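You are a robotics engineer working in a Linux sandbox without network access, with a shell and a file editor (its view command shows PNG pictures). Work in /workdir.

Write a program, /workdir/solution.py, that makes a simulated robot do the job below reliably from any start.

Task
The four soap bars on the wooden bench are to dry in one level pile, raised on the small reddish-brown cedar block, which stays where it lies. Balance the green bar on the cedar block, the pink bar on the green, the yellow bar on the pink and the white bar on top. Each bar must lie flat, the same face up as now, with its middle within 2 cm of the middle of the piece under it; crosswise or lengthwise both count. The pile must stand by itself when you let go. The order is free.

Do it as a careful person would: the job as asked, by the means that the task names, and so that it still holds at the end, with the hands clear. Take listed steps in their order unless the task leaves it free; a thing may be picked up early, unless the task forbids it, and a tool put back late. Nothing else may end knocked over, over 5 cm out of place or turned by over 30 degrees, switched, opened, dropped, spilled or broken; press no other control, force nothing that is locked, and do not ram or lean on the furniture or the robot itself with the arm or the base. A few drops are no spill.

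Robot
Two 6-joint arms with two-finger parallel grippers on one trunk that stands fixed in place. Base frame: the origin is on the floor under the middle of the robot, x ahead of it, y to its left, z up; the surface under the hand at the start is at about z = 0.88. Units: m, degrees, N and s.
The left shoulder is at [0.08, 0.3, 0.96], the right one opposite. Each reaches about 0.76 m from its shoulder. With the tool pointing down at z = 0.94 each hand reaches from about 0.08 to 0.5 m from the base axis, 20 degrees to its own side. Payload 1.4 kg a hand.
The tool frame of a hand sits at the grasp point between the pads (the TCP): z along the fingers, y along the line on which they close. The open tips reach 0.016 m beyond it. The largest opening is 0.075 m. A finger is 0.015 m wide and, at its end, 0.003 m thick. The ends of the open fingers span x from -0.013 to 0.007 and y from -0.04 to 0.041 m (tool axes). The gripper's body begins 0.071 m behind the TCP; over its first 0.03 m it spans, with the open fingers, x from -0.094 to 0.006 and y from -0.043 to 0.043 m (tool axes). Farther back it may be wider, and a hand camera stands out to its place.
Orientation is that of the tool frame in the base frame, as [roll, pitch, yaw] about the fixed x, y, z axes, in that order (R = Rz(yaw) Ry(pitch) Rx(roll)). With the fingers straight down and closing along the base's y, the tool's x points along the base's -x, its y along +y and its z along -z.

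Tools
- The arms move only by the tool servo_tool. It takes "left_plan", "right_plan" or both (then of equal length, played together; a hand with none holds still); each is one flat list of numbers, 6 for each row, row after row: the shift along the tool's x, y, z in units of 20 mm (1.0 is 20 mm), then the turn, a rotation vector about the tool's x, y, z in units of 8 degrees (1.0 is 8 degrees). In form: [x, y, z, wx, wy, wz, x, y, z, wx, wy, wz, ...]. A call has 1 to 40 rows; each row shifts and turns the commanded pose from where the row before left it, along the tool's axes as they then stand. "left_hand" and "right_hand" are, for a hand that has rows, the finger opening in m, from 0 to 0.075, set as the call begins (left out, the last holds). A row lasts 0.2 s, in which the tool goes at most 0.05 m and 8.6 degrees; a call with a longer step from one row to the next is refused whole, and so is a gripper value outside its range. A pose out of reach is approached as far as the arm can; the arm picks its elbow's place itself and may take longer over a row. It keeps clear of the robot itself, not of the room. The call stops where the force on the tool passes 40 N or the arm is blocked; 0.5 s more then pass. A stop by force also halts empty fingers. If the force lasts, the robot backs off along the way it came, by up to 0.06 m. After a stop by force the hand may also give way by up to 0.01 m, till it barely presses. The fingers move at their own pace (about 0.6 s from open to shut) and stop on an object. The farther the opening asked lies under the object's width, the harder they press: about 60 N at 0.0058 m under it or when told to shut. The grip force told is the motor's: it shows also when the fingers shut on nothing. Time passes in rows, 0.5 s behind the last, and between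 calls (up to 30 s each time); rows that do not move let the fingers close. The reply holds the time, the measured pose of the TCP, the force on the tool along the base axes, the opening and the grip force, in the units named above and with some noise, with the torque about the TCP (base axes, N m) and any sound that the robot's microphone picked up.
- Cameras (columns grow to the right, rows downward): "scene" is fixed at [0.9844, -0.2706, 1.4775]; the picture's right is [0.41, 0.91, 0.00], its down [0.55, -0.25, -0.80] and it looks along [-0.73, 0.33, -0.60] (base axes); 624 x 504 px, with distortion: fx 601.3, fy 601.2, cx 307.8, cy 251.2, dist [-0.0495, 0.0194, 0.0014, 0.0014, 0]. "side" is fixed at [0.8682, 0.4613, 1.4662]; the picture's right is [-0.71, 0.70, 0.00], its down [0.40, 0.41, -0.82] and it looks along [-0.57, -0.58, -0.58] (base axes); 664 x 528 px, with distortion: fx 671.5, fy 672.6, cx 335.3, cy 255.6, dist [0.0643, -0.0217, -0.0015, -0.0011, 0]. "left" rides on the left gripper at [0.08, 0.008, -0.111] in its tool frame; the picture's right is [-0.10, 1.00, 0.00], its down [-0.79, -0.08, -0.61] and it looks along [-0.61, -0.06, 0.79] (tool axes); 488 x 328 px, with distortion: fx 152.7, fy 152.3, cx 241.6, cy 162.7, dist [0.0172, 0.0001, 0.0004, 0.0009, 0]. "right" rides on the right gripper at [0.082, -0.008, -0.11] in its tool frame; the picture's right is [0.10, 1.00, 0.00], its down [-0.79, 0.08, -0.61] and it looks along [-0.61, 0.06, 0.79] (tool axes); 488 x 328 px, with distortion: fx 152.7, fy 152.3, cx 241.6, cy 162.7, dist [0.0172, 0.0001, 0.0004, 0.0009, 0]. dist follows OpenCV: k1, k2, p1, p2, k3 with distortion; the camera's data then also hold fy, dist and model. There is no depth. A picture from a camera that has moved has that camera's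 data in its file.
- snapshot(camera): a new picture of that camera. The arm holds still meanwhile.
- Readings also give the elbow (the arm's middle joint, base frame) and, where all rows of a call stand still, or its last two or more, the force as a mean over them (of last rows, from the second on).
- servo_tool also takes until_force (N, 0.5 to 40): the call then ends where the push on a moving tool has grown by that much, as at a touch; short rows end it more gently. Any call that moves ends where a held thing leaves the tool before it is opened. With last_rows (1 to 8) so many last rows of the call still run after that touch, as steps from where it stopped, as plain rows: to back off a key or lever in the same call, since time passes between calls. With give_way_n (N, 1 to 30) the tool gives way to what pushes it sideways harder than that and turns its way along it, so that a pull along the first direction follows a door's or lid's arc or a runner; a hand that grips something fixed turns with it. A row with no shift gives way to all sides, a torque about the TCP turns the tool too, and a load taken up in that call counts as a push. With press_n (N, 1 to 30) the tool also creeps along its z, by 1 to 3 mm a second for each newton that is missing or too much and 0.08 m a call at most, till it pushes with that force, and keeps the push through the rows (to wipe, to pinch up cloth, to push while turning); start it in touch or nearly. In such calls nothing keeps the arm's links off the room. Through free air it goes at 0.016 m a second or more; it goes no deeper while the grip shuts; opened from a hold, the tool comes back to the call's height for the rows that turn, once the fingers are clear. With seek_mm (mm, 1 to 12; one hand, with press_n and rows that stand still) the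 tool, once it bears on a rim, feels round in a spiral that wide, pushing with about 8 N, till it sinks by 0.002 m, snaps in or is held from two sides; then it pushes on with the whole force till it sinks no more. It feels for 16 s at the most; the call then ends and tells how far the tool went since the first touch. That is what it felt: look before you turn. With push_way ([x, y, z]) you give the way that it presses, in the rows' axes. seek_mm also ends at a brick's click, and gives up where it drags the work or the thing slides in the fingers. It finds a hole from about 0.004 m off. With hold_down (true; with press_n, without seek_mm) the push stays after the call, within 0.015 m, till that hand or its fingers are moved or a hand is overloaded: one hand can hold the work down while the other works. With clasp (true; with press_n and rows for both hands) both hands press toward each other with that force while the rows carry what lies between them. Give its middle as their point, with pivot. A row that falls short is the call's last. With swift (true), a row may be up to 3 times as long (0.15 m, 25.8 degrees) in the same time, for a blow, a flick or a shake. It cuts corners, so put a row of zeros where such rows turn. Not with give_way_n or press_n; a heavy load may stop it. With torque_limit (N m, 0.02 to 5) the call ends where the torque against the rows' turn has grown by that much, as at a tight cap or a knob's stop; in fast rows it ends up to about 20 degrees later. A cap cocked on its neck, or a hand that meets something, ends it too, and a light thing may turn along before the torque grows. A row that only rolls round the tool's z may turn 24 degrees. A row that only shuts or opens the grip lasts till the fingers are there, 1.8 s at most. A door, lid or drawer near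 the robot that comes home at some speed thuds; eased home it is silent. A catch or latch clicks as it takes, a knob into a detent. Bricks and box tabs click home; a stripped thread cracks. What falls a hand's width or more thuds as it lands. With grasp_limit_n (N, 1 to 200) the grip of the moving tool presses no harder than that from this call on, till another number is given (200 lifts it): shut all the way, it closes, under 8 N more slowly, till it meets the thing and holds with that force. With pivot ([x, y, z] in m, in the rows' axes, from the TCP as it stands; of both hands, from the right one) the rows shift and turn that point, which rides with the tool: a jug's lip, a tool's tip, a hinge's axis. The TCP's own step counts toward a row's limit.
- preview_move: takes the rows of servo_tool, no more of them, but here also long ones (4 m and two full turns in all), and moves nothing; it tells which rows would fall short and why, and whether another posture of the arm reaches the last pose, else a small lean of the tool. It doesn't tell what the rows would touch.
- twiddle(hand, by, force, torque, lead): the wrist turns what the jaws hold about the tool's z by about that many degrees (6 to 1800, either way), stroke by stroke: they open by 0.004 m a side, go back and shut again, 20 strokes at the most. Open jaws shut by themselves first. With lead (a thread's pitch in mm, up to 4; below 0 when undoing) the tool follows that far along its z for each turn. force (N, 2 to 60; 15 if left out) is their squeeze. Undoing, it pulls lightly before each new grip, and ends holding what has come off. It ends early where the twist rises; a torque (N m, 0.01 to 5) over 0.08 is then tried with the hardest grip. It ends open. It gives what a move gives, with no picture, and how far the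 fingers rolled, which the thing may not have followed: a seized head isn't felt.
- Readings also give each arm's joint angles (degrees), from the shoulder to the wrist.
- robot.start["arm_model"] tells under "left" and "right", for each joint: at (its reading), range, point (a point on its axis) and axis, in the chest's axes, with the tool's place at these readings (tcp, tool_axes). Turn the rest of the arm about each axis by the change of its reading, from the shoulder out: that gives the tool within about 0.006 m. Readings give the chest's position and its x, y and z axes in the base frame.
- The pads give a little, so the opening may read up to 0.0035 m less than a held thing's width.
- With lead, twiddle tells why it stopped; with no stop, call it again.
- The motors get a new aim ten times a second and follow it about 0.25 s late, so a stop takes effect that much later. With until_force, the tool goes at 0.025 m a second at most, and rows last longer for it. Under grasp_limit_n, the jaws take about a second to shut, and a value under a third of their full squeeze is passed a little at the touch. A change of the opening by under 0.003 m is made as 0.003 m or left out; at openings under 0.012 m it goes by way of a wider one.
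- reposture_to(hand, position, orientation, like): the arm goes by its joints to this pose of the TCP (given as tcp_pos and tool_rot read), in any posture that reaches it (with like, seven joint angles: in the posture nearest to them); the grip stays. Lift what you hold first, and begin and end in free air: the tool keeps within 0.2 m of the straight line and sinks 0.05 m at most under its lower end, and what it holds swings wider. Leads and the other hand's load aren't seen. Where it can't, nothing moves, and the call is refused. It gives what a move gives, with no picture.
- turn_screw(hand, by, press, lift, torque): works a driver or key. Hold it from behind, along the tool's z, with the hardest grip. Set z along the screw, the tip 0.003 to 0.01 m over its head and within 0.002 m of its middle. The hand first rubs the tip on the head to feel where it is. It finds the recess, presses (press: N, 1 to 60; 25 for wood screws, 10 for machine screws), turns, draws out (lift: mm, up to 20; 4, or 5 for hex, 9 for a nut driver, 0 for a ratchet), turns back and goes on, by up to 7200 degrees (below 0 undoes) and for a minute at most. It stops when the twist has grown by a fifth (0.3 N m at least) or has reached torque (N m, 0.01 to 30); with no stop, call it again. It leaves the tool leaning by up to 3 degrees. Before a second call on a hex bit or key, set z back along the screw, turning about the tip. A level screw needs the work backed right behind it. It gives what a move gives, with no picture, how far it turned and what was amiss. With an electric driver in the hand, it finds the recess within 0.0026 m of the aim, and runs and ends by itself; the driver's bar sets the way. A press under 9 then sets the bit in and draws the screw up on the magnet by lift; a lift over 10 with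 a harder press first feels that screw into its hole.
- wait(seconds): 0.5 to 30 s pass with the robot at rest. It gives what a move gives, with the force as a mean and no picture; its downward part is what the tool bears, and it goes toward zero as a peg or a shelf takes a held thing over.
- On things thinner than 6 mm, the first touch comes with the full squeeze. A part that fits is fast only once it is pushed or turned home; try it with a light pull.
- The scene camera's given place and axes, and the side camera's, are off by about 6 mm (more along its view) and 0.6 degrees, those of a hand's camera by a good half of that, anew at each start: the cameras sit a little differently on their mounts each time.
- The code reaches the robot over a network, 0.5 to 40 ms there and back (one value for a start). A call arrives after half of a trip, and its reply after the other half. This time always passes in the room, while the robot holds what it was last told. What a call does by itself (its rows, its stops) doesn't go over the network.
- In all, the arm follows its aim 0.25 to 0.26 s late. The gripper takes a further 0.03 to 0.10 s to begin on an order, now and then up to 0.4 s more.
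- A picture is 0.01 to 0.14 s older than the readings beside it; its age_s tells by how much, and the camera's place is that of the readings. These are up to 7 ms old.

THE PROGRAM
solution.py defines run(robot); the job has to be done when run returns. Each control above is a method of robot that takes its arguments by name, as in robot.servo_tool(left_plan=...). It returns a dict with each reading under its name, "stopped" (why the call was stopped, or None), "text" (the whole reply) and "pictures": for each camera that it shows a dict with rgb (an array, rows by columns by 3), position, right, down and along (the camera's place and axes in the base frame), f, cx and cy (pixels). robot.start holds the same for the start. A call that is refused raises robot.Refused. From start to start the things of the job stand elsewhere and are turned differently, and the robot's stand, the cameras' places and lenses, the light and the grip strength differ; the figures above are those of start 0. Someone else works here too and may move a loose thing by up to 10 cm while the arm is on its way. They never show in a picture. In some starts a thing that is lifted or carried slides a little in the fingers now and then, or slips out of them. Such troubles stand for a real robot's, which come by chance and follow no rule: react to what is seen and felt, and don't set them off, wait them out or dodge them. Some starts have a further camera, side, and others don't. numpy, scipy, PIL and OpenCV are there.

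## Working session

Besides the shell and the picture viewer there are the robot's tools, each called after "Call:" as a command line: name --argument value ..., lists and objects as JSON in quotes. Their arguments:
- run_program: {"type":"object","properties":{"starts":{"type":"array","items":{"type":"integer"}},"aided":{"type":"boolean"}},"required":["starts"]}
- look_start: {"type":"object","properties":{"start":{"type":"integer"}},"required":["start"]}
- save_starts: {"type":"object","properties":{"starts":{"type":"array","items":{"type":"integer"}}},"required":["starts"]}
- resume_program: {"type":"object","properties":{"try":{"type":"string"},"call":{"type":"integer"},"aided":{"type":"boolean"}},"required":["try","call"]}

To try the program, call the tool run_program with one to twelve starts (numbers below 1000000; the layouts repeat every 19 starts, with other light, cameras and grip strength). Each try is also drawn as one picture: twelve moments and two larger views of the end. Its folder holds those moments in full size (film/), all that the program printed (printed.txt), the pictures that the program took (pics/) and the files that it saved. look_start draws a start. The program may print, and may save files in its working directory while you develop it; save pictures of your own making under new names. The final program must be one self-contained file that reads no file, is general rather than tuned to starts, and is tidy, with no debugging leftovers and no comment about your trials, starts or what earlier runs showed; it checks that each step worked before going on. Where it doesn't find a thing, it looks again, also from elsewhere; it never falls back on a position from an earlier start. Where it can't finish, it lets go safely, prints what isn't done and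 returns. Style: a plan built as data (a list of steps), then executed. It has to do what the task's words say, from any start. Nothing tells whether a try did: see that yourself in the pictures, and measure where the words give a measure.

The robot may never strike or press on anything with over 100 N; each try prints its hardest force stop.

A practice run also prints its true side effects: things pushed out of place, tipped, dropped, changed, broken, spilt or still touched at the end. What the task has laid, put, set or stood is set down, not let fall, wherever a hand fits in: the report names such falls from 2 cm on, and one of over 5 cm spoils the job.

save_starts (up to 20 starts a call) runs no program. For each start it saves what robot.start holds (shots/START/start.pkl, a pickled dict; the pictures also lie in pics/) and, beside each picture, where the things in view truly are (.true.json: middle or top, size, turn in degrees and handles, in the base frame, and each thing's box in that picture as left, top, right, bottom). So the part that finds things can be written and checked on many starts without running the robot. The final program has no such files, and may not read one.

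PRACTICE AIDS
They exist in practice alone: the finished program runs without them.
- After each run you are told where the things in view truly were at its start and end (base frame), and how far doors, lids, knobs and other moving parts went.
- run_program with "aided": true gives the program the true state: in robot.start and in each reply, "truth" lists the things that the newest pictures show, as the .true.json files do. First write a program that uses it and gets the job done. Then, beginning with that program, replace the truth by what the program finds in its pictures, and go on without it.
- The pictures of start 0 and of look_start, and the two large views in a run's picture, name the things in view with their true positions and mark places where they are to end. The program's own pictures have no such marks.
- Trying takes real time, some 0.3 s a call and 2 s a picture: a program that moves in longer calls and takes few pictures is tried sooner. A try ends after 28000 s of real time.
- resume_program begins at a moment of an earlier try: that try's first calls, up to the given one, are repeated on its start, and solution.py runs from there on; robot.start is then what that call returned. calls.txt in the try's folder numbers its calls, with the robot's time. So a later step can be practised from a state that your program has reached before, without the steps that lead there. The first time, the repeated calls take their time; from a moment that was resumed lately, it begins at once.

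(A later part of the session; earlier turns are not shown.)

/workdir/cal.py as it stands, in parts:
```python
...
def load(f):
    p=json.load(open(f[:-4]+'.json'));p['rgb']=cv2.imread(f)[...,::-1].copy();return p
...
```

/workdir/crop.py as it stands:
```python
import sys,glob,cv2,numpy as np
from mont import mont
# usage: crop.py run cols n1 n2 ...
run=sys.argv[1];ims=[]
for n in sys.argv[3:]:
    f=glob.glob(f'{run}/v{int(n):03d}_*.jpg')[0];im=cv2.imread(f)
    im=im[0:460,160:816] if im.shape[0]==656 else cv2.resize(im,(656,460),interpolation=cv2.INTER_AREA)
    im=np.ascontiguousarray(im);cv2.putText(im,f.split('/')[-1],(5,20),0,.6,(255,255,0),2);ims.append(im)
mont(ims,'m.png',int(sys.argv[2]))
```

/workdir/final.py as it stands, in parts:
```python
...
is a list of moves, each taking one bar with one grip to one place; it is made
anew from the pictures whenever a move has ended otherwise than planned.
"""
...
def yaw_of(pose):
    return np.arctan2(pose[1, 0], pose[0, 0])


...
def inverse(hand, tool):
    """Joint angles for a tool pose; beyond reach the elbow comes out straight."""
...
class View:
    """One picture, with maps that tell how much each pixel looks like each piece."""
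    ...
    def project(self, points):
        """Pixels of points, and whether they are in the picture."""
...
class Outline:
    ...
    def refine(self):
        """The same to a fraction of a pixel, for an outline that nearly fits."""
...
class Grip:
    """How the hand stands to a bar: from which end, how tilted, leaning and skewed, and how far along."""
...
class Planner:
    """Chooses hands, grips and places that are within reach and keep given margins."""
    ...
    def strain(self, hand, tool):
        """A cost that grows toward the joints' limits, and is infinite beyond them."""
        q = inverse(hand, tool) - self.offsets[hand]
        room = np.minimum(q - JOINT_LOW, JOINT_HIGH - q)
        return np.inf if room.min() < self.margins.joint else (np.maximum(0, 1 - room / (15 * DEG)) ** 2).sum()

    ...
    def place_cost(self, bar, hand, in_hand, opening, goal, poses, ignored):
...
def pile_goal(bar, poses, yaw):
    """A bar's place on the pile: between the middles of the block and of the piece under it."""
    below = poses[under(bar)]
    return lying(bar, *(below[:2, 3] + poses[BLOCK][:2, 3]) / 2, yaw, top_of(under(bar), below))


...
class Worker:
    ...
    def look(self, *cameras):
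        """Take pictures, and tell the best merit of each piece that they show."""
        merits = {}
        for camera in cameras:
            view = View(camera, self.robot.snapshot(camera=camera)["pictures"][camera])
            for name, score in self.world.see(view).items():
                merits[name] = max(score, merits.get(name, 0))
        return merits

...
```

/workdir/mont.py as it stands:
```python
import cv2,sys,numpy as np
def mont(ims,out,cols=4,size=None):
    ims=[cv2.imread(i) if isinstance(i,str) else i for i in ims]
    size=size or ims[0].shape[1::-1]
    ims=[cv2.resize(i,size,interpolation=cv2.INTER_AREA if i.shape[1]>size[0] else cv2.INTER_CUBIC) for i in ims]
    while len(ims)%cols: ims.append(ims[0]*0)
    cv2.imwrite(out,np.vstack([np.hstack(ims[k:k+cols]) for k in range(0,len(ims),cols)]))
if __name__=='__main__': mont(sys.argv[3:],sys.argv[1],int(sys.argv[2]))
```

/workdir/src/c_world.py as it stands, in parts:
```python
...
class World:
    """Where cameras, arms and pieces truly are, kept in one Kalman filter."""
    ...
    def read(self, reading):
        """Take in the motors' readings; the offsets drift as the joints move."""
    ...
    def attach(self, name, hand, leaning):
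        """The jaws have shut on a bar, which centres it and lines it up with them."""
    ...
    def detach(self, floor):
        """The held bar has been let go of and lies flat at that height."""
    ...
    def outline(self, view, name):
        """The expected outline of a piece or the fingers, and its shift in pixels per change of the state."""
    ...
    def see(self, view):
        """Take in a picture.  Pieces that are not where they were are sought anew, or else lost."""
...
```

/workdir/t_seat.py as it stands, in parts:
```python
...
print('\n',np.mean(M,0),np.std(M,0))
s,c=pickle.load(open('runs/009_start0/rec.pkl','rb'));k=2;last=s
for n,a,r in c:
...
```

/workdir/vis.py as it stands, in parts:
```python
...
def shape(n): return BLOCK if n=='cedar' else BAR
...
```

View /workdir/runs/011_start16/film.png

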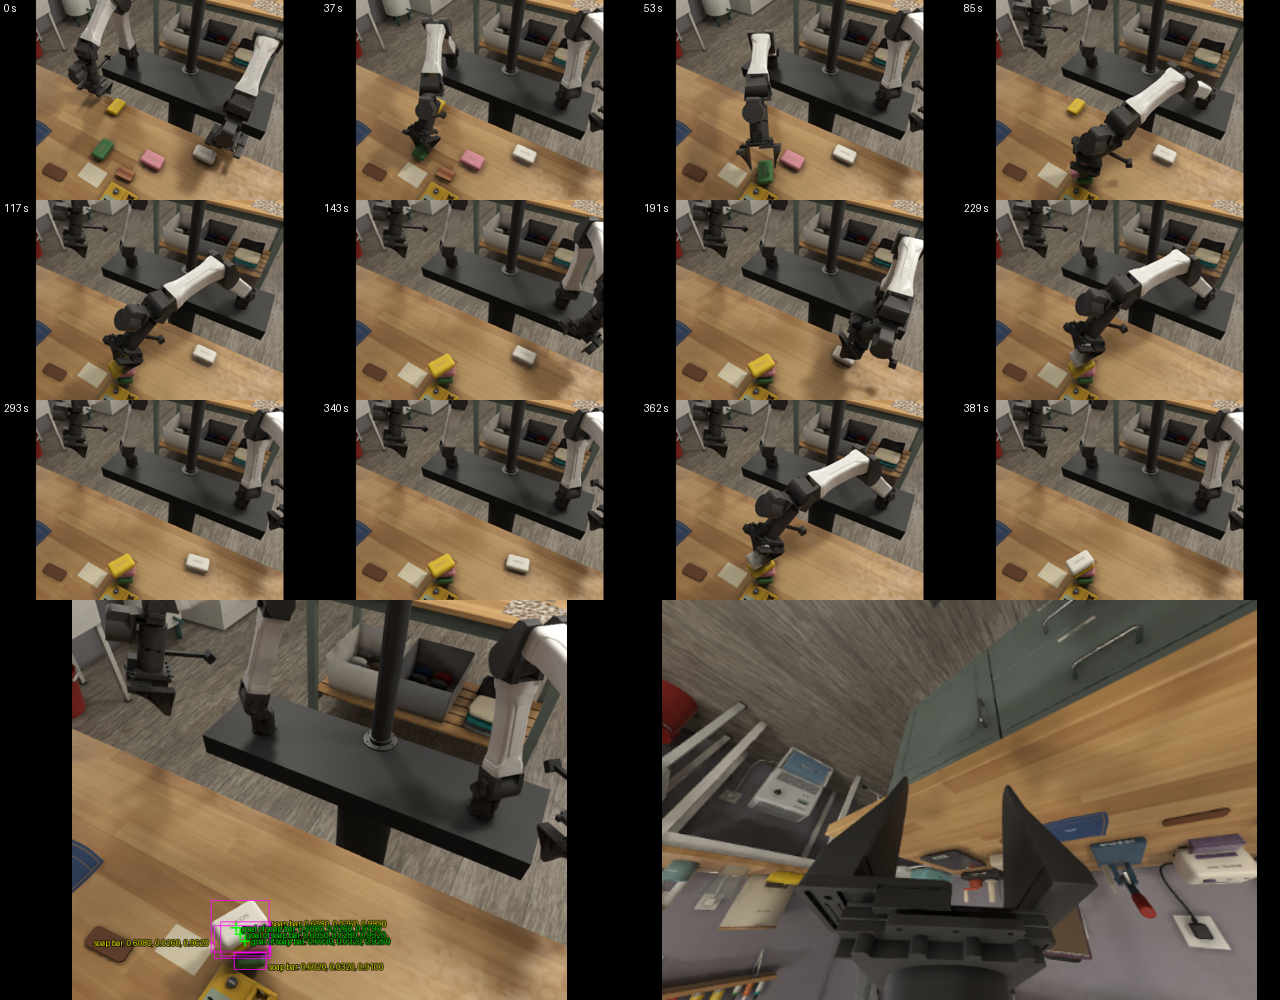

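```bash
cd /workdir && for d in runs/010_* runs/011_*; do echo "== $d $(grep -c ' side ' $d/log.txt)"; awk '/^PLAN/{p=1} p' $d/log.txt | grep -E "NEW-|NO-" | grep -v "start12" | sed -E 's/dtool \[[^]]*\]//; s/held.*//' | cut -c1-130 | head -7; done 2>/dev/null | head -70; python3 crop.py runs/011_start12 3 58 65 66 79 80 81; cp m.png m1.png
```

```text
== runs/010_start1 21
  see v038 scene t=108 c0.74 p1.00 y1.00 w0.91 g0.97 NEW-green[ 552.  -174.3  893. ]
  see v075 side t=191 c0.79 p0.95 y1.00 NEW-green[593.3  94.5 927.1] 
  see v076 left t=191 c0.46 g0.92  NEW-green[591.   94.7 916.1] 
  see v083 side t=201 p0.98 y1.00 g0.98 NEW-green[598.9 102.5 908.7]
  see v089 scene t=228 y1.00 w0.91 g0.98 p0.97 NEW-pink[457.7  55.8 893. ]
  see v096 scene t=249 y0.00 w0.91 NEW-pink[591.9  95.1 957.2] 
  see v110 scene t=277 w0.88 NEW-yellow[592.   94.4 980.8] 
== runs/010_start2 13
== runs/010_start3 13
  see v007 left t=38 p1.00 w0.19  NEW-pink[562.9 196.3 893. ]
  see v013 side t=55 g0.95 w0.89 NEW-pink[545.6 201.4 957.2] 
  see v027 scene t=90 c0.78 p0.92 y1.00 NEW-green[517.1  47.2 929.4] 
  see v040 scene t=124 g0.93 p0.91 y1.00 NEW-pink[503.7  38.5 951.5] 
  see v069 scene t=199 y0.92 NEW-white[ 498.7   37.1 1006.4] 
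  see v070 side t=199 y0.31 w0.82 NEW-white[ 496.6   42.7 1002.2] 
== runs/010_start4 11
  see v041 side t=115  NEW-yellow[557.6 -10.2 979.5] 
  see v053 scene t=140 y0.92 w0.88 NEW-white[ 549.1    1.6 1007.8] 
== runs/010_start5 11
  see v026 scene t=81 g0.92 w0.64 NEW-pink[527.9 -18.1 958. ] 
  see v027 side t=81 g0.89 p0.84 NEW-pink[523.7 -17.6 951.9] 
== runs/010_start6 14
  see v025 scene t=81 g1.00 y1.00 w0.81 p1.00 NEW-pink[561.1 108.3 893. ]
  see v074 scene t=181 y0.92 w0.92 NEW-white[ 500.8  -78.6 1019.7] 
== runs/011_start10 13
  see v016 left t=57 p0.93 w0.70  NEW-white[488.3  40.1 893. ] 
  see v018 scene t=61 g1.00 y1.00 w0.90 NEW-white[490.7  48.2 893. ]
  see v053 right t=161 y0.89 w0.90  NEW-white[494.2  54.4 893.1] 
== runs/011_start11 11
  see v014 scene t=43 y0.96 NEW-green[590.3  15.7 931.3] 
  see v035 right t=106 p0.91 y0.95 w0.68  NEW-white[464.6  83.1 893.1]
  see v041 side t=123 p0.91 y0.89 w0.84 NEW-yellow[585.2  11.3 986.4] NEW-white[456.7  72.4 893.1] 
== runs/011_start12 29
  see v010 left t=45 p0.44 y0.56 w0.38  NEW-yellow[684.7  86.4 893. ] 
  see v013 side t=54 c0.79 g1.00 y0.97 w1.00 NEW-pink[535.2 235.3 931.7] NEW-yellow[399.5 -11.1 893. ] 
  see v065 scene t=195 p0.14 y0.73 NEW-yellow[683.9  88.7 893. ] 
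  see v072 left t=207 y0.58 w0.34  NEW-yellow[672.4  91.9 893. ] 
  see v073 left t=212 p0.89 y0.64 w0.70  NEW-yellow[681.1  88.5 893. ]
== runs/011_start13 16
  see v054 scene t=157 p0.98 w1.00 y1.00 NEW-yellow[487.9 -70.3 893. ]
== runs/011_start14 11
== runs/011_start15 13
  see v027 side t=77 y0.94 w0.69 NEW-green[588.7  86.5 933.9] 
== runs/011_start16 25
  see v057 scene t=148 y0.91 w0.89 NEW-white[416.3 247.8 893. ]
  see v065 side t=174 y0.86 NEW-white[ 603.4   25.7 1001.1] 
  see v079 left t=215 w0.63  NEW-white[416.5 241.4 893. ]
  see v083 scene t=229 y0.87 NEW-white[ 598.2   30.  1011.2] 
  see v100 left t=273 w0.61  NEW-white[419.1 242.5 893. ]
  see v104 scene t=293 y0.92 w0.93 NEW-white[456.5 236.8 893. ]
  see v108 left t=305 w0.77  NEW-white[458.4 230.  893. ]
== runs/011_start17 13
  see v026 scene t=90 y1.00 NEW-green[473.5 136.1 925.1] 
== runs/011_start18 11
  see v023 left t=67 p0.33 y0.64  NEW-yellow[682.2 132.4 893. ]
  see v025 left t=73 g0.58 p0.28 y0.75  NEW-yellow[351.2 -69.4 893. ] 
== runs/011_start7 13
  see v009 left t=40 w0.71  NEW-white[588.3  85.2 893. ]
  see v013 scene t=52 g1.00 p1.00 y0.85 NEW-white[531.4  87.8 932.5] 
  see v037 left t=113 p0.98 w0.87  NEW-white[538.7  83.7 893.2]
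  see v041 scene t=126 g0.88 w0.98 NEW-pink[440.3 -53.8 952.5] 
== runs/011_start8 13
  see v026 scene t=90 p1.00 y0.97 NEW-green[525.9  65.9 933.6] 
  see v050 right t=154 y0.58 w0.75  NEW-white[474.4 -79.  893. ]
  see v052 right t=160 y0.59 w0.96  NEW-white[468.3 -87.8 893. ] 
  see v053 scene t=166 p0.94 y0.78 w0.67 NEW-yellow[516.2  65.6 997.1] 
== runs/011_start9 14
  see v011 left t=49 p0.88 w0.57  NEW-white[387.1  47.6 893. ] 
  see v012 scene t=52 c0.85 g1.00 p0.91 y1.00 w0.99 NEW-white[403.5  60.2 893. ] 
```

View /workdir/m1.png

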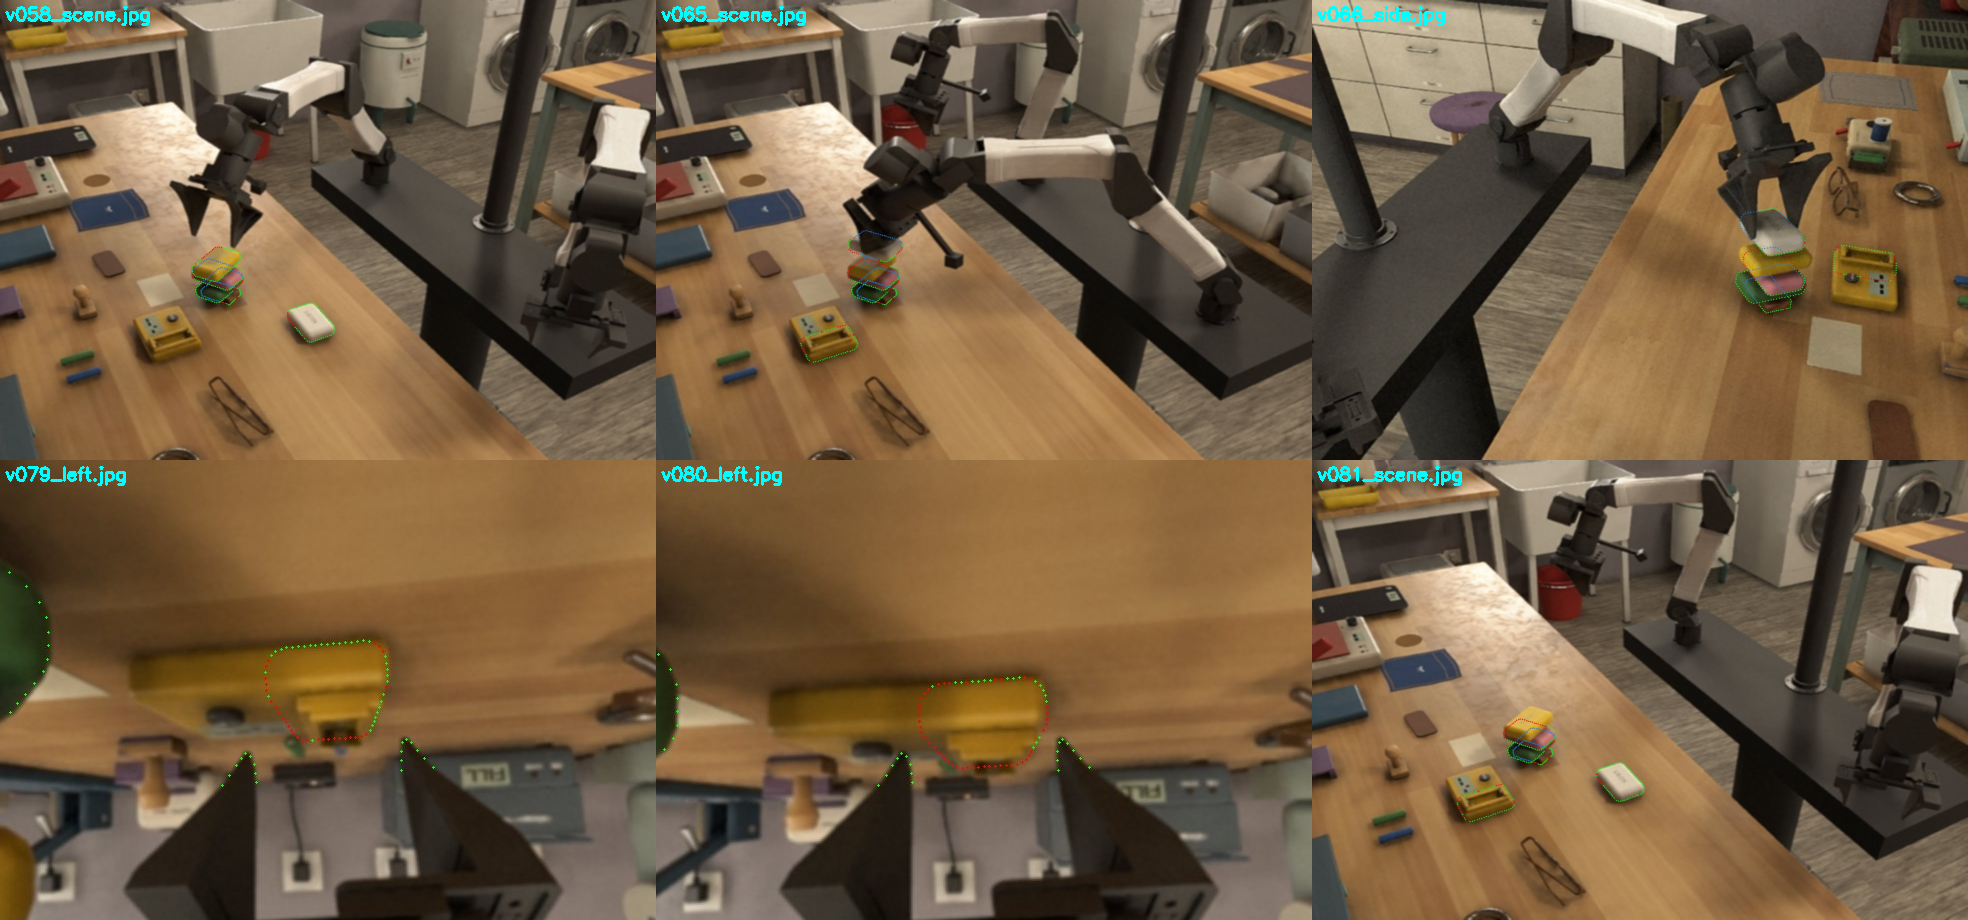

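```bash
cd /workdir && python3 - <<'E'
import json,glob
t=json.load(open(glob.glob('shots/16/pics/*scene.true.json')[0]))
for x in (t if isinstance(t,list) else t.get('things',t)):
    if 'tester' in str(x) or 'cedar' in str(x): print(str(x)[:260])
E
for d in runs/010_* runs/011_*; do echo -n "$(basename $d) "; awk '/^PLAN/{exit} 1' $d/log.txt | grep -E "see v00[2-9]" | grep -oE "v00. [a-z]+|NEW-[a-z]+\[[^]]*\]|NO-[a-z]+" | tr '\n' ' ' | sed -E 's/v00. [a-z]+ (v00. [a-z]+ )*(v00. [a-z]+ )/\2/g; s/v00. [a-z]+ $//' ; echo; done | cut -c1-170; grep -E "^PLAN|SETBACK|state" runs/011_start16/log.txt | cut -c1-170 | head -14; n=$(ls runs/011_start16/v*.jpg | wc -l); echo $n; python3 - <<'E'
import cv2,glob,numpy as np
fs=sorted(glob.glob('/workdir/runs/011_start16/film/*'));print([f.split('/')[-1] for f in fs][-4:])
ps=sorted(glob.glob('/workdir/runs/011_start16/pics/*side.png'));print(len(ps))
ims=[cv2.imread(p) for p in (ps[2],ps[5],ps[-1])]
cv2.imwrite('/workdir/m.png',np.hstack(ims))
E
```

```text
{'name': 'cedar block', 'centre': [0.602, 0.029, 0.888], 'size': [0.06, 0.036, 0.016], 'yaw': -85.0, 'tilt': 0, 'foot_top_z': [0.88, 0.896], 'box': [200, 419, 250, 461]}
010_start1 
010_start2 
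010_start3 v005 left NEW-cedar[499.4  54.3 887.9] NEW-green[ 557.1 -168.7  893. ] NEW-pink[555.2 194.3 893. ] NEW-yellow[531.3 -71.2 893.1] NEW-white[438.6 201.2 893. ] 
010_start4 v005 left NEW-white[366.8  94.9 893. ] 
010_start5 v002 side NEW-white[497.6 185.  893. ] 
010_start6 v005 left NEW-cedar[507.7 -85.4 888. ] NEW-green[ 531.8 -237.3  893. ] NEW-pink[563.5 109.  893. ] NEW-yellow[403.6 -96.8 893. ] NEW-white[468.5 156.2 893. ] 
011_start10 
011_start11 
011_start12 v002 side NEW-cedar[565.9 -20.6 888. ] NEW-green[ 492.9 -221.7  893. ] NEW-pink[589.5 102.9 893. ] NEW-yellow[399.4 -20.  893. ] NEW-white[470.4 134.6 893. ] 
011_start13 v002 side NEW-cedar[462.4  38.8 888. ] NEW-green[ 497.8 -269.   893. ] NEW-pink[605.1 142.4 893. ] NEW-yellow[478.2 -77.2 893. ] NEW-white[435.1 172.3 893. ] 
011_start14 
011_start15 
011_start16 
011_start17 v002 side NEW-cedar[466.9 137.2 888. ] NEW-green[ 574.2 -215.9  893. ] NEW-pink[512.1 262.4 893. ] NEW-yellow[409.2 -74.9 893. ] NEW-white[589.  219.3 893. ] 
011_start18 v002 side NEW-white[378.7 266.8 893. ] 
011_start7 v002 side NEW-yellow[ 455.6 -245.   893. ] 
011_start8 
011_start9 
  state c[605.9  34.3 888. ]/94 g[568.4 -92.  893. ]/0 p[516.4  92.9 893. ]/90 y[ 375.8 -170.1  893. ]/-0 w[405.5 249.8 893. ]/90
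PLAN gR45^ pL45^ yL45^ wL45^
  state c[609.   32.1 888. ]/97 g[608.4  35.4 909. ]/34 p[518.   91.6 893. ]/90 y[ 378.5 -172.3  893. ]/0 w[406.6 248.2 893. ]/90
  state c[611.3  31.3 887.9]/96 g[610.8  34.2 909.1]/33 p[613.   30.8 935.1]/124 y[ 380.2 -172.7  893. ]/-0 w[409.8 247.7 893. ]/90
  state c[612.2  30.5 887.9]/95 g[612.   33.7 909. ]/33 p[614.3  30.3 935.2]/124 y[615.2  28.6 961.4]/-26 w[411.4 247.6 893. ]/90
SETBACK the left arm was stopped: stopped in row 5 (left hand): the held thing left the tool; the commanded pose is now the measured one
PLAN wL45^
SETBACK the white bar cannot be set down as it is held
  state c[612.5  30.  887.9]/95 g[612.4  33.3 909. ]/33 p[614.7  29.7 935.2]/124 y[615.6  28.1 961.5]/-26 w[606.6  24.4 997.1]/153
  state c[612.5  30.  887.9]/95 g[612.4  33.2 909. ]/33 p[614.8  29.6 935.2]/124 y[615.8  28.  961.6]/-26 w[416.3 247.8 893. ]/89
PLAN wL45^
SETBACK the white bar cannot be set down as it is held
  state c[612.7  29.6 887.8]/95 g[612.6  32.9 909. ]/33 p[615.1  29.2 935.2]/124 y[616.   27.7 961.6]/-26 w[610.7  26.3 999.4]/154
  state c[612.8  29.3 887.8]/95 g[612.8  32.6 909. ]/33 p[615.3  28.9 935.1]/124 y[616.3  27.4 961.7]/-26 w[418.8 249.2 893. ]/88
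143
['08_293s.png', '09_340s.png', '10_362s.png', '11_381s.png']
25
```

View /workdir/m.png

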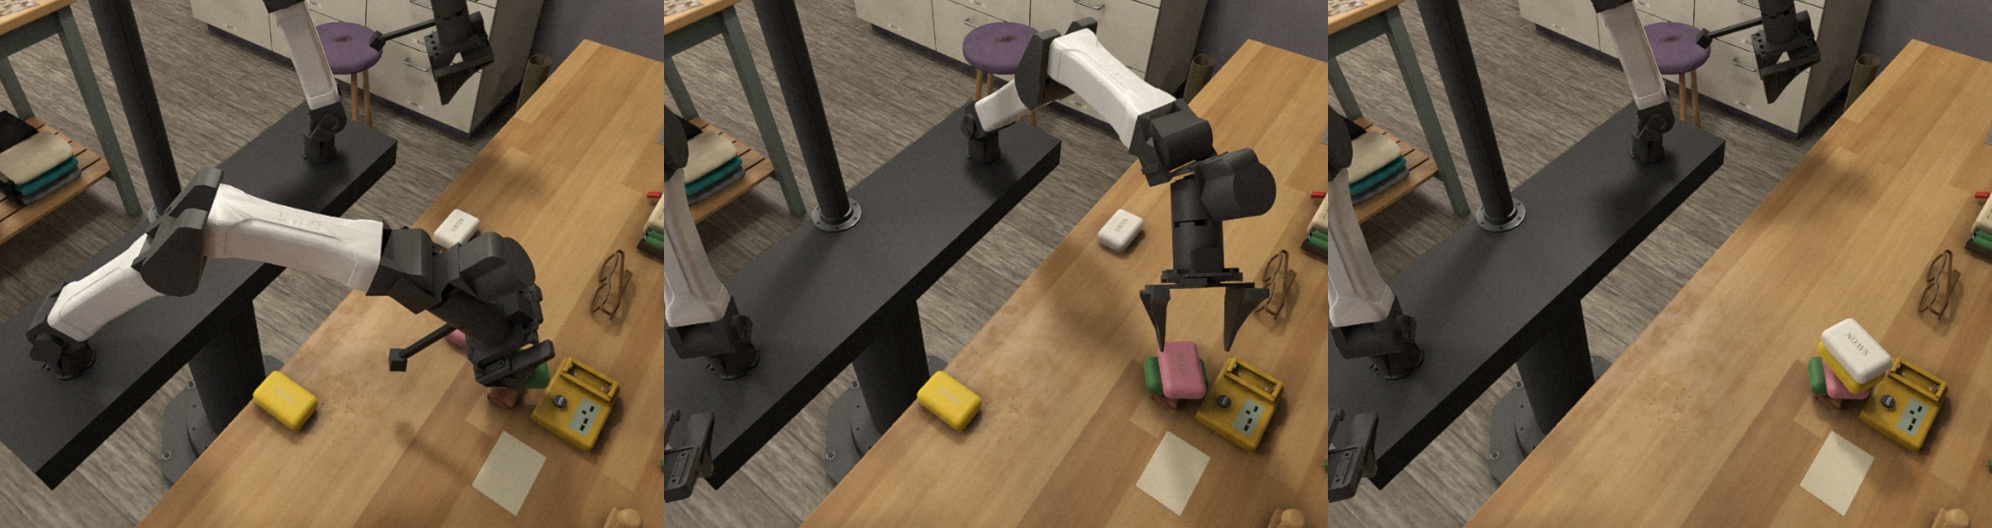

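```bash
cd /workdir && python3 - <<'E'
import json,glob
seen=set()
for f in glob.glob('shots/*/pics/*.true.json'):
    t=json.load(open(f))
    for x in (t if isinstance(t,list) else t.get('things',t)):
        if x.get('name')=='battery tester' and str(x['centre']) not in seen: seen.add(str(x['centre']));print(f.split('/')[1],{k:x[k] for k in x if k!='box'})
E
grep -n -A24 "PUT ('green'" runs/011_start16/log.txt | cut -c1-190 | head -24; grep -n -B9 "cannot be set" runs/011_start16/log.txt | cut -c1-190 | head -10
```

```text
5 {'name': 'battery tester', 'centre': [0.687, 0.11, 0.896], 'size': [0.11, 0.08, 0.032], 'yaw': -90.0, 'tilt': 0, 'foot_top_z': [0.88, 0.912]}
0 {'name': 'battery tester', 'centre': [0.687, 0.06, 0.896], 'size': [0.11, 0.08, 0.032], 'yaw': -90.0, 'tilt': 0, 'foot_top_z': [0.88, 0.912]}
35:#25 PUT ('green', 'right', Grip(end=0, tilt=45, lean=0, skew=0, along=0.0, opening=0.075), 'cedar')
36-  go r n=9 by [ 39.7 122.2  17.4] err [-0.8 -1.5 -2.6] qerr [-11 -13  61 -11  -7  16] F [1.  0.1 0.3]
37-  see v014 scene t=42 g0.92 p0.98 w0.80 held [609.1  28.9 945.4] slant 3.6 inhand [-2.2 -0.4  9.9]
38-  see v015 side t=42 y0.98 held [609.1  28.9 945.4] slant 3.6 inhand [-2.2 -0.4  9.9]
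39-  see v016 right t=42 c0.94 g0.63 p0.72 dtool [ 0.7 -1.1 -2.8] held [609.1  27.7 942.6] slant 3.4 inhand [-1.8 -0.2  9.2]
40-  go r n=1 by [ -1.1   5.5 -19.2] err [-0.9  1.1  0.6] qerr [  17   41 -107   96   10  -21] F [-6.8 -3.6 -1.5]
41-  see v017 right t=45 c0.51 g0.70 p0.78 dtool [-0.1  0.3 -0.5] held [607.2  34.8 923.6] slant 0.4 inhand [-2.4 -0.1  9.2]
42-  go r n=1 by [  0.3  -1.9 -16.5] err [0.5 0.4 4.3] qerr [  1 -33 -12   2  -6 -23] F [0.4 0.4 1.6]
43-  see v018 right t=46 c0.59 g0.76 p0.89 dtool [-0.5  0.7  0.4] held [607.5  34.  911.3] slant 0.6 inhand [-2.2 -0.1  9.5]
44-  go r n=1 by [-0.2 -1.2 -6.2] err [1.4 1.3 6.2] qerr [   1  -80   72 -104  -10   -3] F [-6.  -3.2 -0.5]
45-  see v019 right t=48 c0.77 g0.84 p0.73 dtool [0.1 0.1 0. ] held [608.8  34.3 911.3] slant 1.0 inhand [-2.2 -0.1  9.6]
46-  jaws 0.075 -> 0.0747 0.1
47-  go r n=1 by [ 1.3  0.8 50.1] err [2.6 0.6 2.2] qerr [ -7  34 -76 -14   5  14] F [ 1.3  0.4 -2. ]
48-  see v020 right t=52 g0.83 p0.80 dtool [-0.3  0.1 -0.4]
49-  see v021 scene t=52 g0.95 p1.00 w0.83
50-  see v022 side t=52 y1.00
51-  state c[609.   32.1 888. ]/97 g[608.4  35.4 909. ]/34 p[518.   91.6 893. ]/90 y[ 378.5 -172.3  893. ]/0 w[406.6 248.2 893. ]/90
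52-  calib l off [-1.1 -1.3  0.5 -1.7 -2.7  0.7] mount [ 3.1  1.5 -5.8] play [1.5 7.  3.5 2.5 2.5 3. ] r off [ 0.5 -0.5  0.8 -1.8 -0.5 -3.7] mount [ 0.2 -3.3  6.2] play [1.5 8.2 3.5 2.5 2.5 
53-#40 TAKE ('pink', 'left', Grip(end=180, tilt=45, lean=0, skew=0, along=0.0, opening=0.075), 'green')
54-  go r n=34 by [-371.1 -480.6   33.9] err [ 1.4 -1.7  1.1] qerr [  -1 -107   74 -133   26   51] F [ 2.5 -2.3  3.7]
55-  go l n=24 by [ 283.6 -350.2  -47.9] err [ 1.7  2.5 -3.8] qerr [ 24  58 -27  25 -22  77] F [-7.1  0.  -1.2]
56-  see v023 left t=67 g0.80 p0.97 dtool [ 2.9  5.6 -4. ]
57-  go l n=1 by [ -4.1  -8.9 -13. ] err [0.4 0.6 1.2] qerr [ 12 -17  11 -10  16  16] F [-5.7  1.4 -1.2]
58-  see v024 left t=68 g0.87 p0.95 dtool [ 0.1 -0.2  0.2]
144-  see v062 left t=166 w0.56 dtool [ 0.1 -0.  -0.1] held [415.8 247.1 894.4] slant 1.8 inhand [-1.   0.   9.9]
145-  go l n=1 by [ 4.8  0.6 41. ] err [-1.6  0.2 -1.8] qerr [ 6  5 36  2  0 12] F [ 2.   0.2 -1.7]
146-  see v063 left t=168 w0.34 dtool [-0.1 -0.  -0.1] held [419.7 247.9 933. ] slant 6.8 inhand [-0.8  0.1 10.1]
147-#122 PUT ('white', 'left', Grip(end=180, tilt=45, lean=0, skew=0, along=0.0, opening=0.075), 'yellow')
148-  go l n=1 by [0.3 0.  5.8] err [-0.2 -0.8 -1.3] qerr [-14  14   8  -8  -5  -3] F [ 1.6  1.5 -1.8]
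149-  go l n=21 by [ 186.  -221.5   74.5] err [-4.3  0.6 -5.8] qerr [  -3   71 -102  213   33  -16] F [-12.7   7.   -5.9]
150-  see v064 scene t=174 y0.85 held [ 605.4   29.3 1009.2] slant 0.8 inhand [-0.3  0.1  9.3]
151-  see v065 side t=174 y0.86 NEW-white[ 603.4   25.7 1001.1] held [ 603.4   25.7 1001.1] slant 0.8 inhand [-0.4  0.1  9.7]
152-  see v066 left t=174 y0.57 w0.74 dtool [ 1.7 -0.3  4.5] held [606.6  24.4 997.1] slant 4.7 inhand [ 4.7 -0.2 16.7]
153:SETBACK the white bar cannot be set down as it is held
```

```bash
cd /workdir && cat > rp.py <<'E'
"""offline replay: rp.py RUN... ; helpers load(run), replay(run, hook)"""
import pickle,sys,cv2,numpy as np,importlib,os
def load(run):
    start,calls=pickle.load(open(run+'/rec.pkl','rb'));ops=pickle.load(open(run+'/ops.pkl','rb'))
    return start,calls,ops
def pic(p):
    p=dict(p)
    if p['rgb'].ndim<3: p['rgb']=cv2.imdecode(p['rgb'],1)
    return p
def pictures(start,calls):
    for c in ('scene','side'):
        if c in start['pictures']: yield c,start['pictures'][c]
    for n,k,r in calls:
        if n=='snapshot': yield k['camera'],r['pictures'][k['camera']]
def replay(S,run,skip=(),upto=10**9):
    start,calls,ops=load(run);w=S.World(start);ps=pictures(start,calls);i=0
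    for n,a in ops:
        if n=='read': w.read(calls[a][2])
        elif n=='see':
            c,p=next(ps);i+=1
            if i>upto: return
            if c not in skip: yield i,w,S.View(c,pic(p))
        elif n=='detach':
            if w.held: w.detach(*a)
        elif n=='attach':
            if a[0] in w.places: w.attach(*a)
            else: print('  cannot attach',a[0],'at view',i);return
        else: getattr(w,n)(*a)
def overlay(S,world,view,crop=True):
    im=cv2.resize(np.clip(view.rgb,0,255).astype(np.uint8)[...,::-1],None,fx=2,fy=2,interpolation=cv2.INTER_CUBIC)
    for n in world.places:
        o,_=world.outline(view,n);px,ins=view.project(o.points);off,found=o.refine()
        for p,i,op,f,d in zip(px,ins,o.open,found,off):
            if i: cv2.circle(im,tuple(int(round(v*2+.5)) for v in p),1,(0,255,0) if f and abs(d)<1.2 else (0,0,255) if op else (255,128,0),-1)
    return fitim(im)
def fitim(im):
    return np.ascontiguousarray(im[100:460,230:750] if im.shape[0]==656 else cv2.resize(im,(520,360),interpolation=cv2.INTER_AREA))
E
python3 - <<'E'
import sys;sys.path.insert(0,'/workdir')
import rp,final as S,cv2,numpy as np,glob
from mont import mont
ims=[]
for run,ids,name in (('runs/011_start16',(62,63,66),'white'),('runs/010_start6',(24,),'pink')):
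    start,calls,ops=rp.load(run);ps=list(rp.pictures(start,calls))
    for i in ids:
        v=S.View(ps[i-1][0],rp.pic(ps[i-1][1]))
        ims.append((rp.fitim(cv2.imread(glob.glob(f'{run}/v{i:03d}_*')[0])),rp.fitim(cv2.cvtColor(cv2.resize((v.likeness[name]*255).astype(np.uint8),None,fx=2,fy=2),cv2.COLOR_GRAY2BGR))))
mont([a for a,b in ims]+[b for a,b in ims],'m.png',4)
E
```

```text
(no output)
```

View /workdir/m.png

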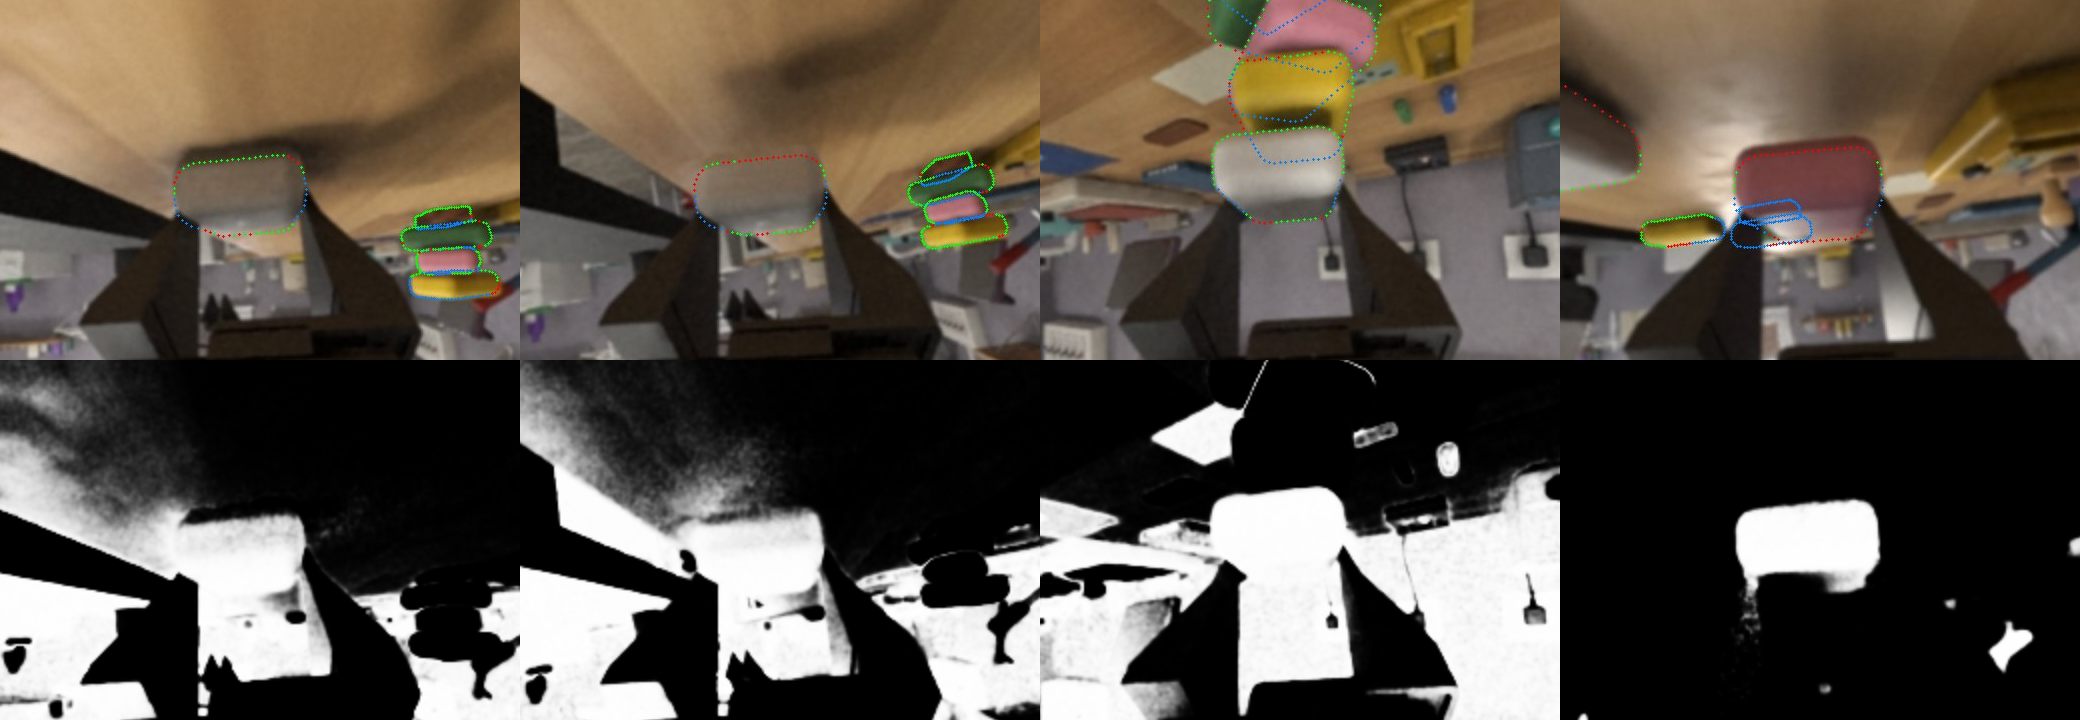

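```bash
cd /workdir && cat t_plan.py | head -40; python3 - <<'E'
import sys;sys.path.insert(0,'/workdir')
import rp,final as S,numpy as np
np.set_printoptions(precision=1,suppress=True,linewidth=200)
for i,w,v in rp.replay(S,'runs/011_start16',upto=66):
    w.see(v)
    if i==8:
        P=S.Planner(w,S.ROOMY);poses=w.poses()
        for hand in S.HANDS:
          for tilt,al in ((45,0),(45,-.018),(50,-.018),(35,-.018)):
            g=S.Grip(0,tilt,along=al)
            for turn in (0,90,180,270):
                goal=S.pile_goal('green',poses,S.yaw_of(poses['cedar'])+turn*S.DEG);tool=goal@g.on_bar
                q=(S.inverse(hand,tool)-w.offsets[hand])/S.DEG
                if q[2]>16 and abs(q[3])<100 and abs(q[5])<120: print(hand,tilt,al,round(S.yaw_of(goal)/S.DEG),q,round(P.strain(hand,tool),2),round(P.place_cost('green',hand,g.in_hand,.075,goal,poses,['cedar']),2))
    if i in (63,66):
        poses=w.poses()
        for yaw in (124,139,154,169,184):
            goal=S.pile_goal('white',poses,yaw*S.DEG);tool=goal@S.inv(w.places['white'])
            print(i,yaw,(S.inverse('left',tool)-w.offsets['left'])/S.DEG)
E
```

```text
import sys,json,pickle,time
exec(''.join(open(f'src/{n}.py').read() for n in('a_geom','b_see','c_world','d_plan')))
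def truth(s):
    t=json.load(open(f'shots/{s%19}/pics/000_scene.true.json'))['things']
    t=[o for o in t if o['name'] in('soap bar','cedar block')]
    return {n:frame(rot_z(o['yaw']*DEG),o['centre']) for n,o in zip(['green','cedar','pink','yellow','white'],t)}
def show(st,T):
    g=st.grip
    return '%s%s[%d%s%s%s%s]%s'%(st.bar[0],st.hand[0].upper(),g.tilt,' l%d'%g.lean if g.lean else '',' s%d'%g.skew if g.skew else '',' a' if g.along else '',' n' if g.opening<.07 else '',
      '^%d'%(round((yaw_of(st.goal)-yaw_of(T['cedar']))/DEG)%90) if st.onto else '>(%.2f,%.2f,%d)'%(*st.goal[:2,3],yaw_of(st.goal)/DEG))
if __name__=='__main__':
  for s in map(int,sys.argv[1:]):
    d=pickle.load(open(f'shots/{s}/start.pkl','rb'));T=truth(s);w=World(d)
    for n in PIECES: w.places[n]=T[n];w.forget(n,[.001,.001,2e-4,.003,.003,.01]);w.merits[n]=1
    for c in('scene','side'):
        v=View(c,d['pictures'][c]);w.absorb(v,list(PIECES));w.note_wood(v)
    w.places=dict(T)
    t0=time.time()
    for m in(ROOMY,TIGHT):
        p,ok=Planner(w,m).plan(T)
        if ok: break
    print(s,'R' if m is ROOMY else 'T',ok,'%.1fs'%(time.time()-t0),*[show(x,T) for x in p])
left 45 0 4 [-29.9  54.   50.   39.2 -21.3 -27. ] 0.0 0.0
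left 45 -0.018 4 [-31.1  49.3  58.4  35.9 -22.  -28. ] 0.0 0.0
left 50 -0.018 4 [-32.   45.5  68.   25.5 -24.8 -26.6] 0.0 0.0
left 35 -0.018 4 [-29.3  64.9  24.7  63.  -16.2 -30. ] inf inf
right 45 0 4 [35.2 69.9 18.6 53.1 22.1 26.9] inf inf
right 45 -0.018 4 [36.2 58.7 40.3 42.8 22.8 27.7] 0.0 0.0
right 50 -0.018 4 [37.  52.7 54.3 30.  25.3 26.3] 0.0 0.0
63 124 [-20.5  63.2  13.9  63.7  27.2  23.7]
63 139 [-23.   50.1  40.   46.4  15.   10.3]
63 154 [-25.9  47.8  44.4  42.9   2.   -2. ]
63 169 [-28.8  50.5  39.2  46.9 -11.  -14.3]
63 184 [-31.3  63.3  13.9  63.9 -23.2 -27.8]
66 124 [-20.6  62.   13.9  68.8  24.9  25.1]
66 139 [-22.9  61.6  13.9  65.1  13.8  11.2]
66 154 [-25.4  61.4  13.9  63.9   1.9  -1.7]
66 169 [-27.9  61.6  13.9  65.1  -9.9 -14.7]
66 184 [-30.1  62.   13.9  68.9 -21.  -28.6]
```

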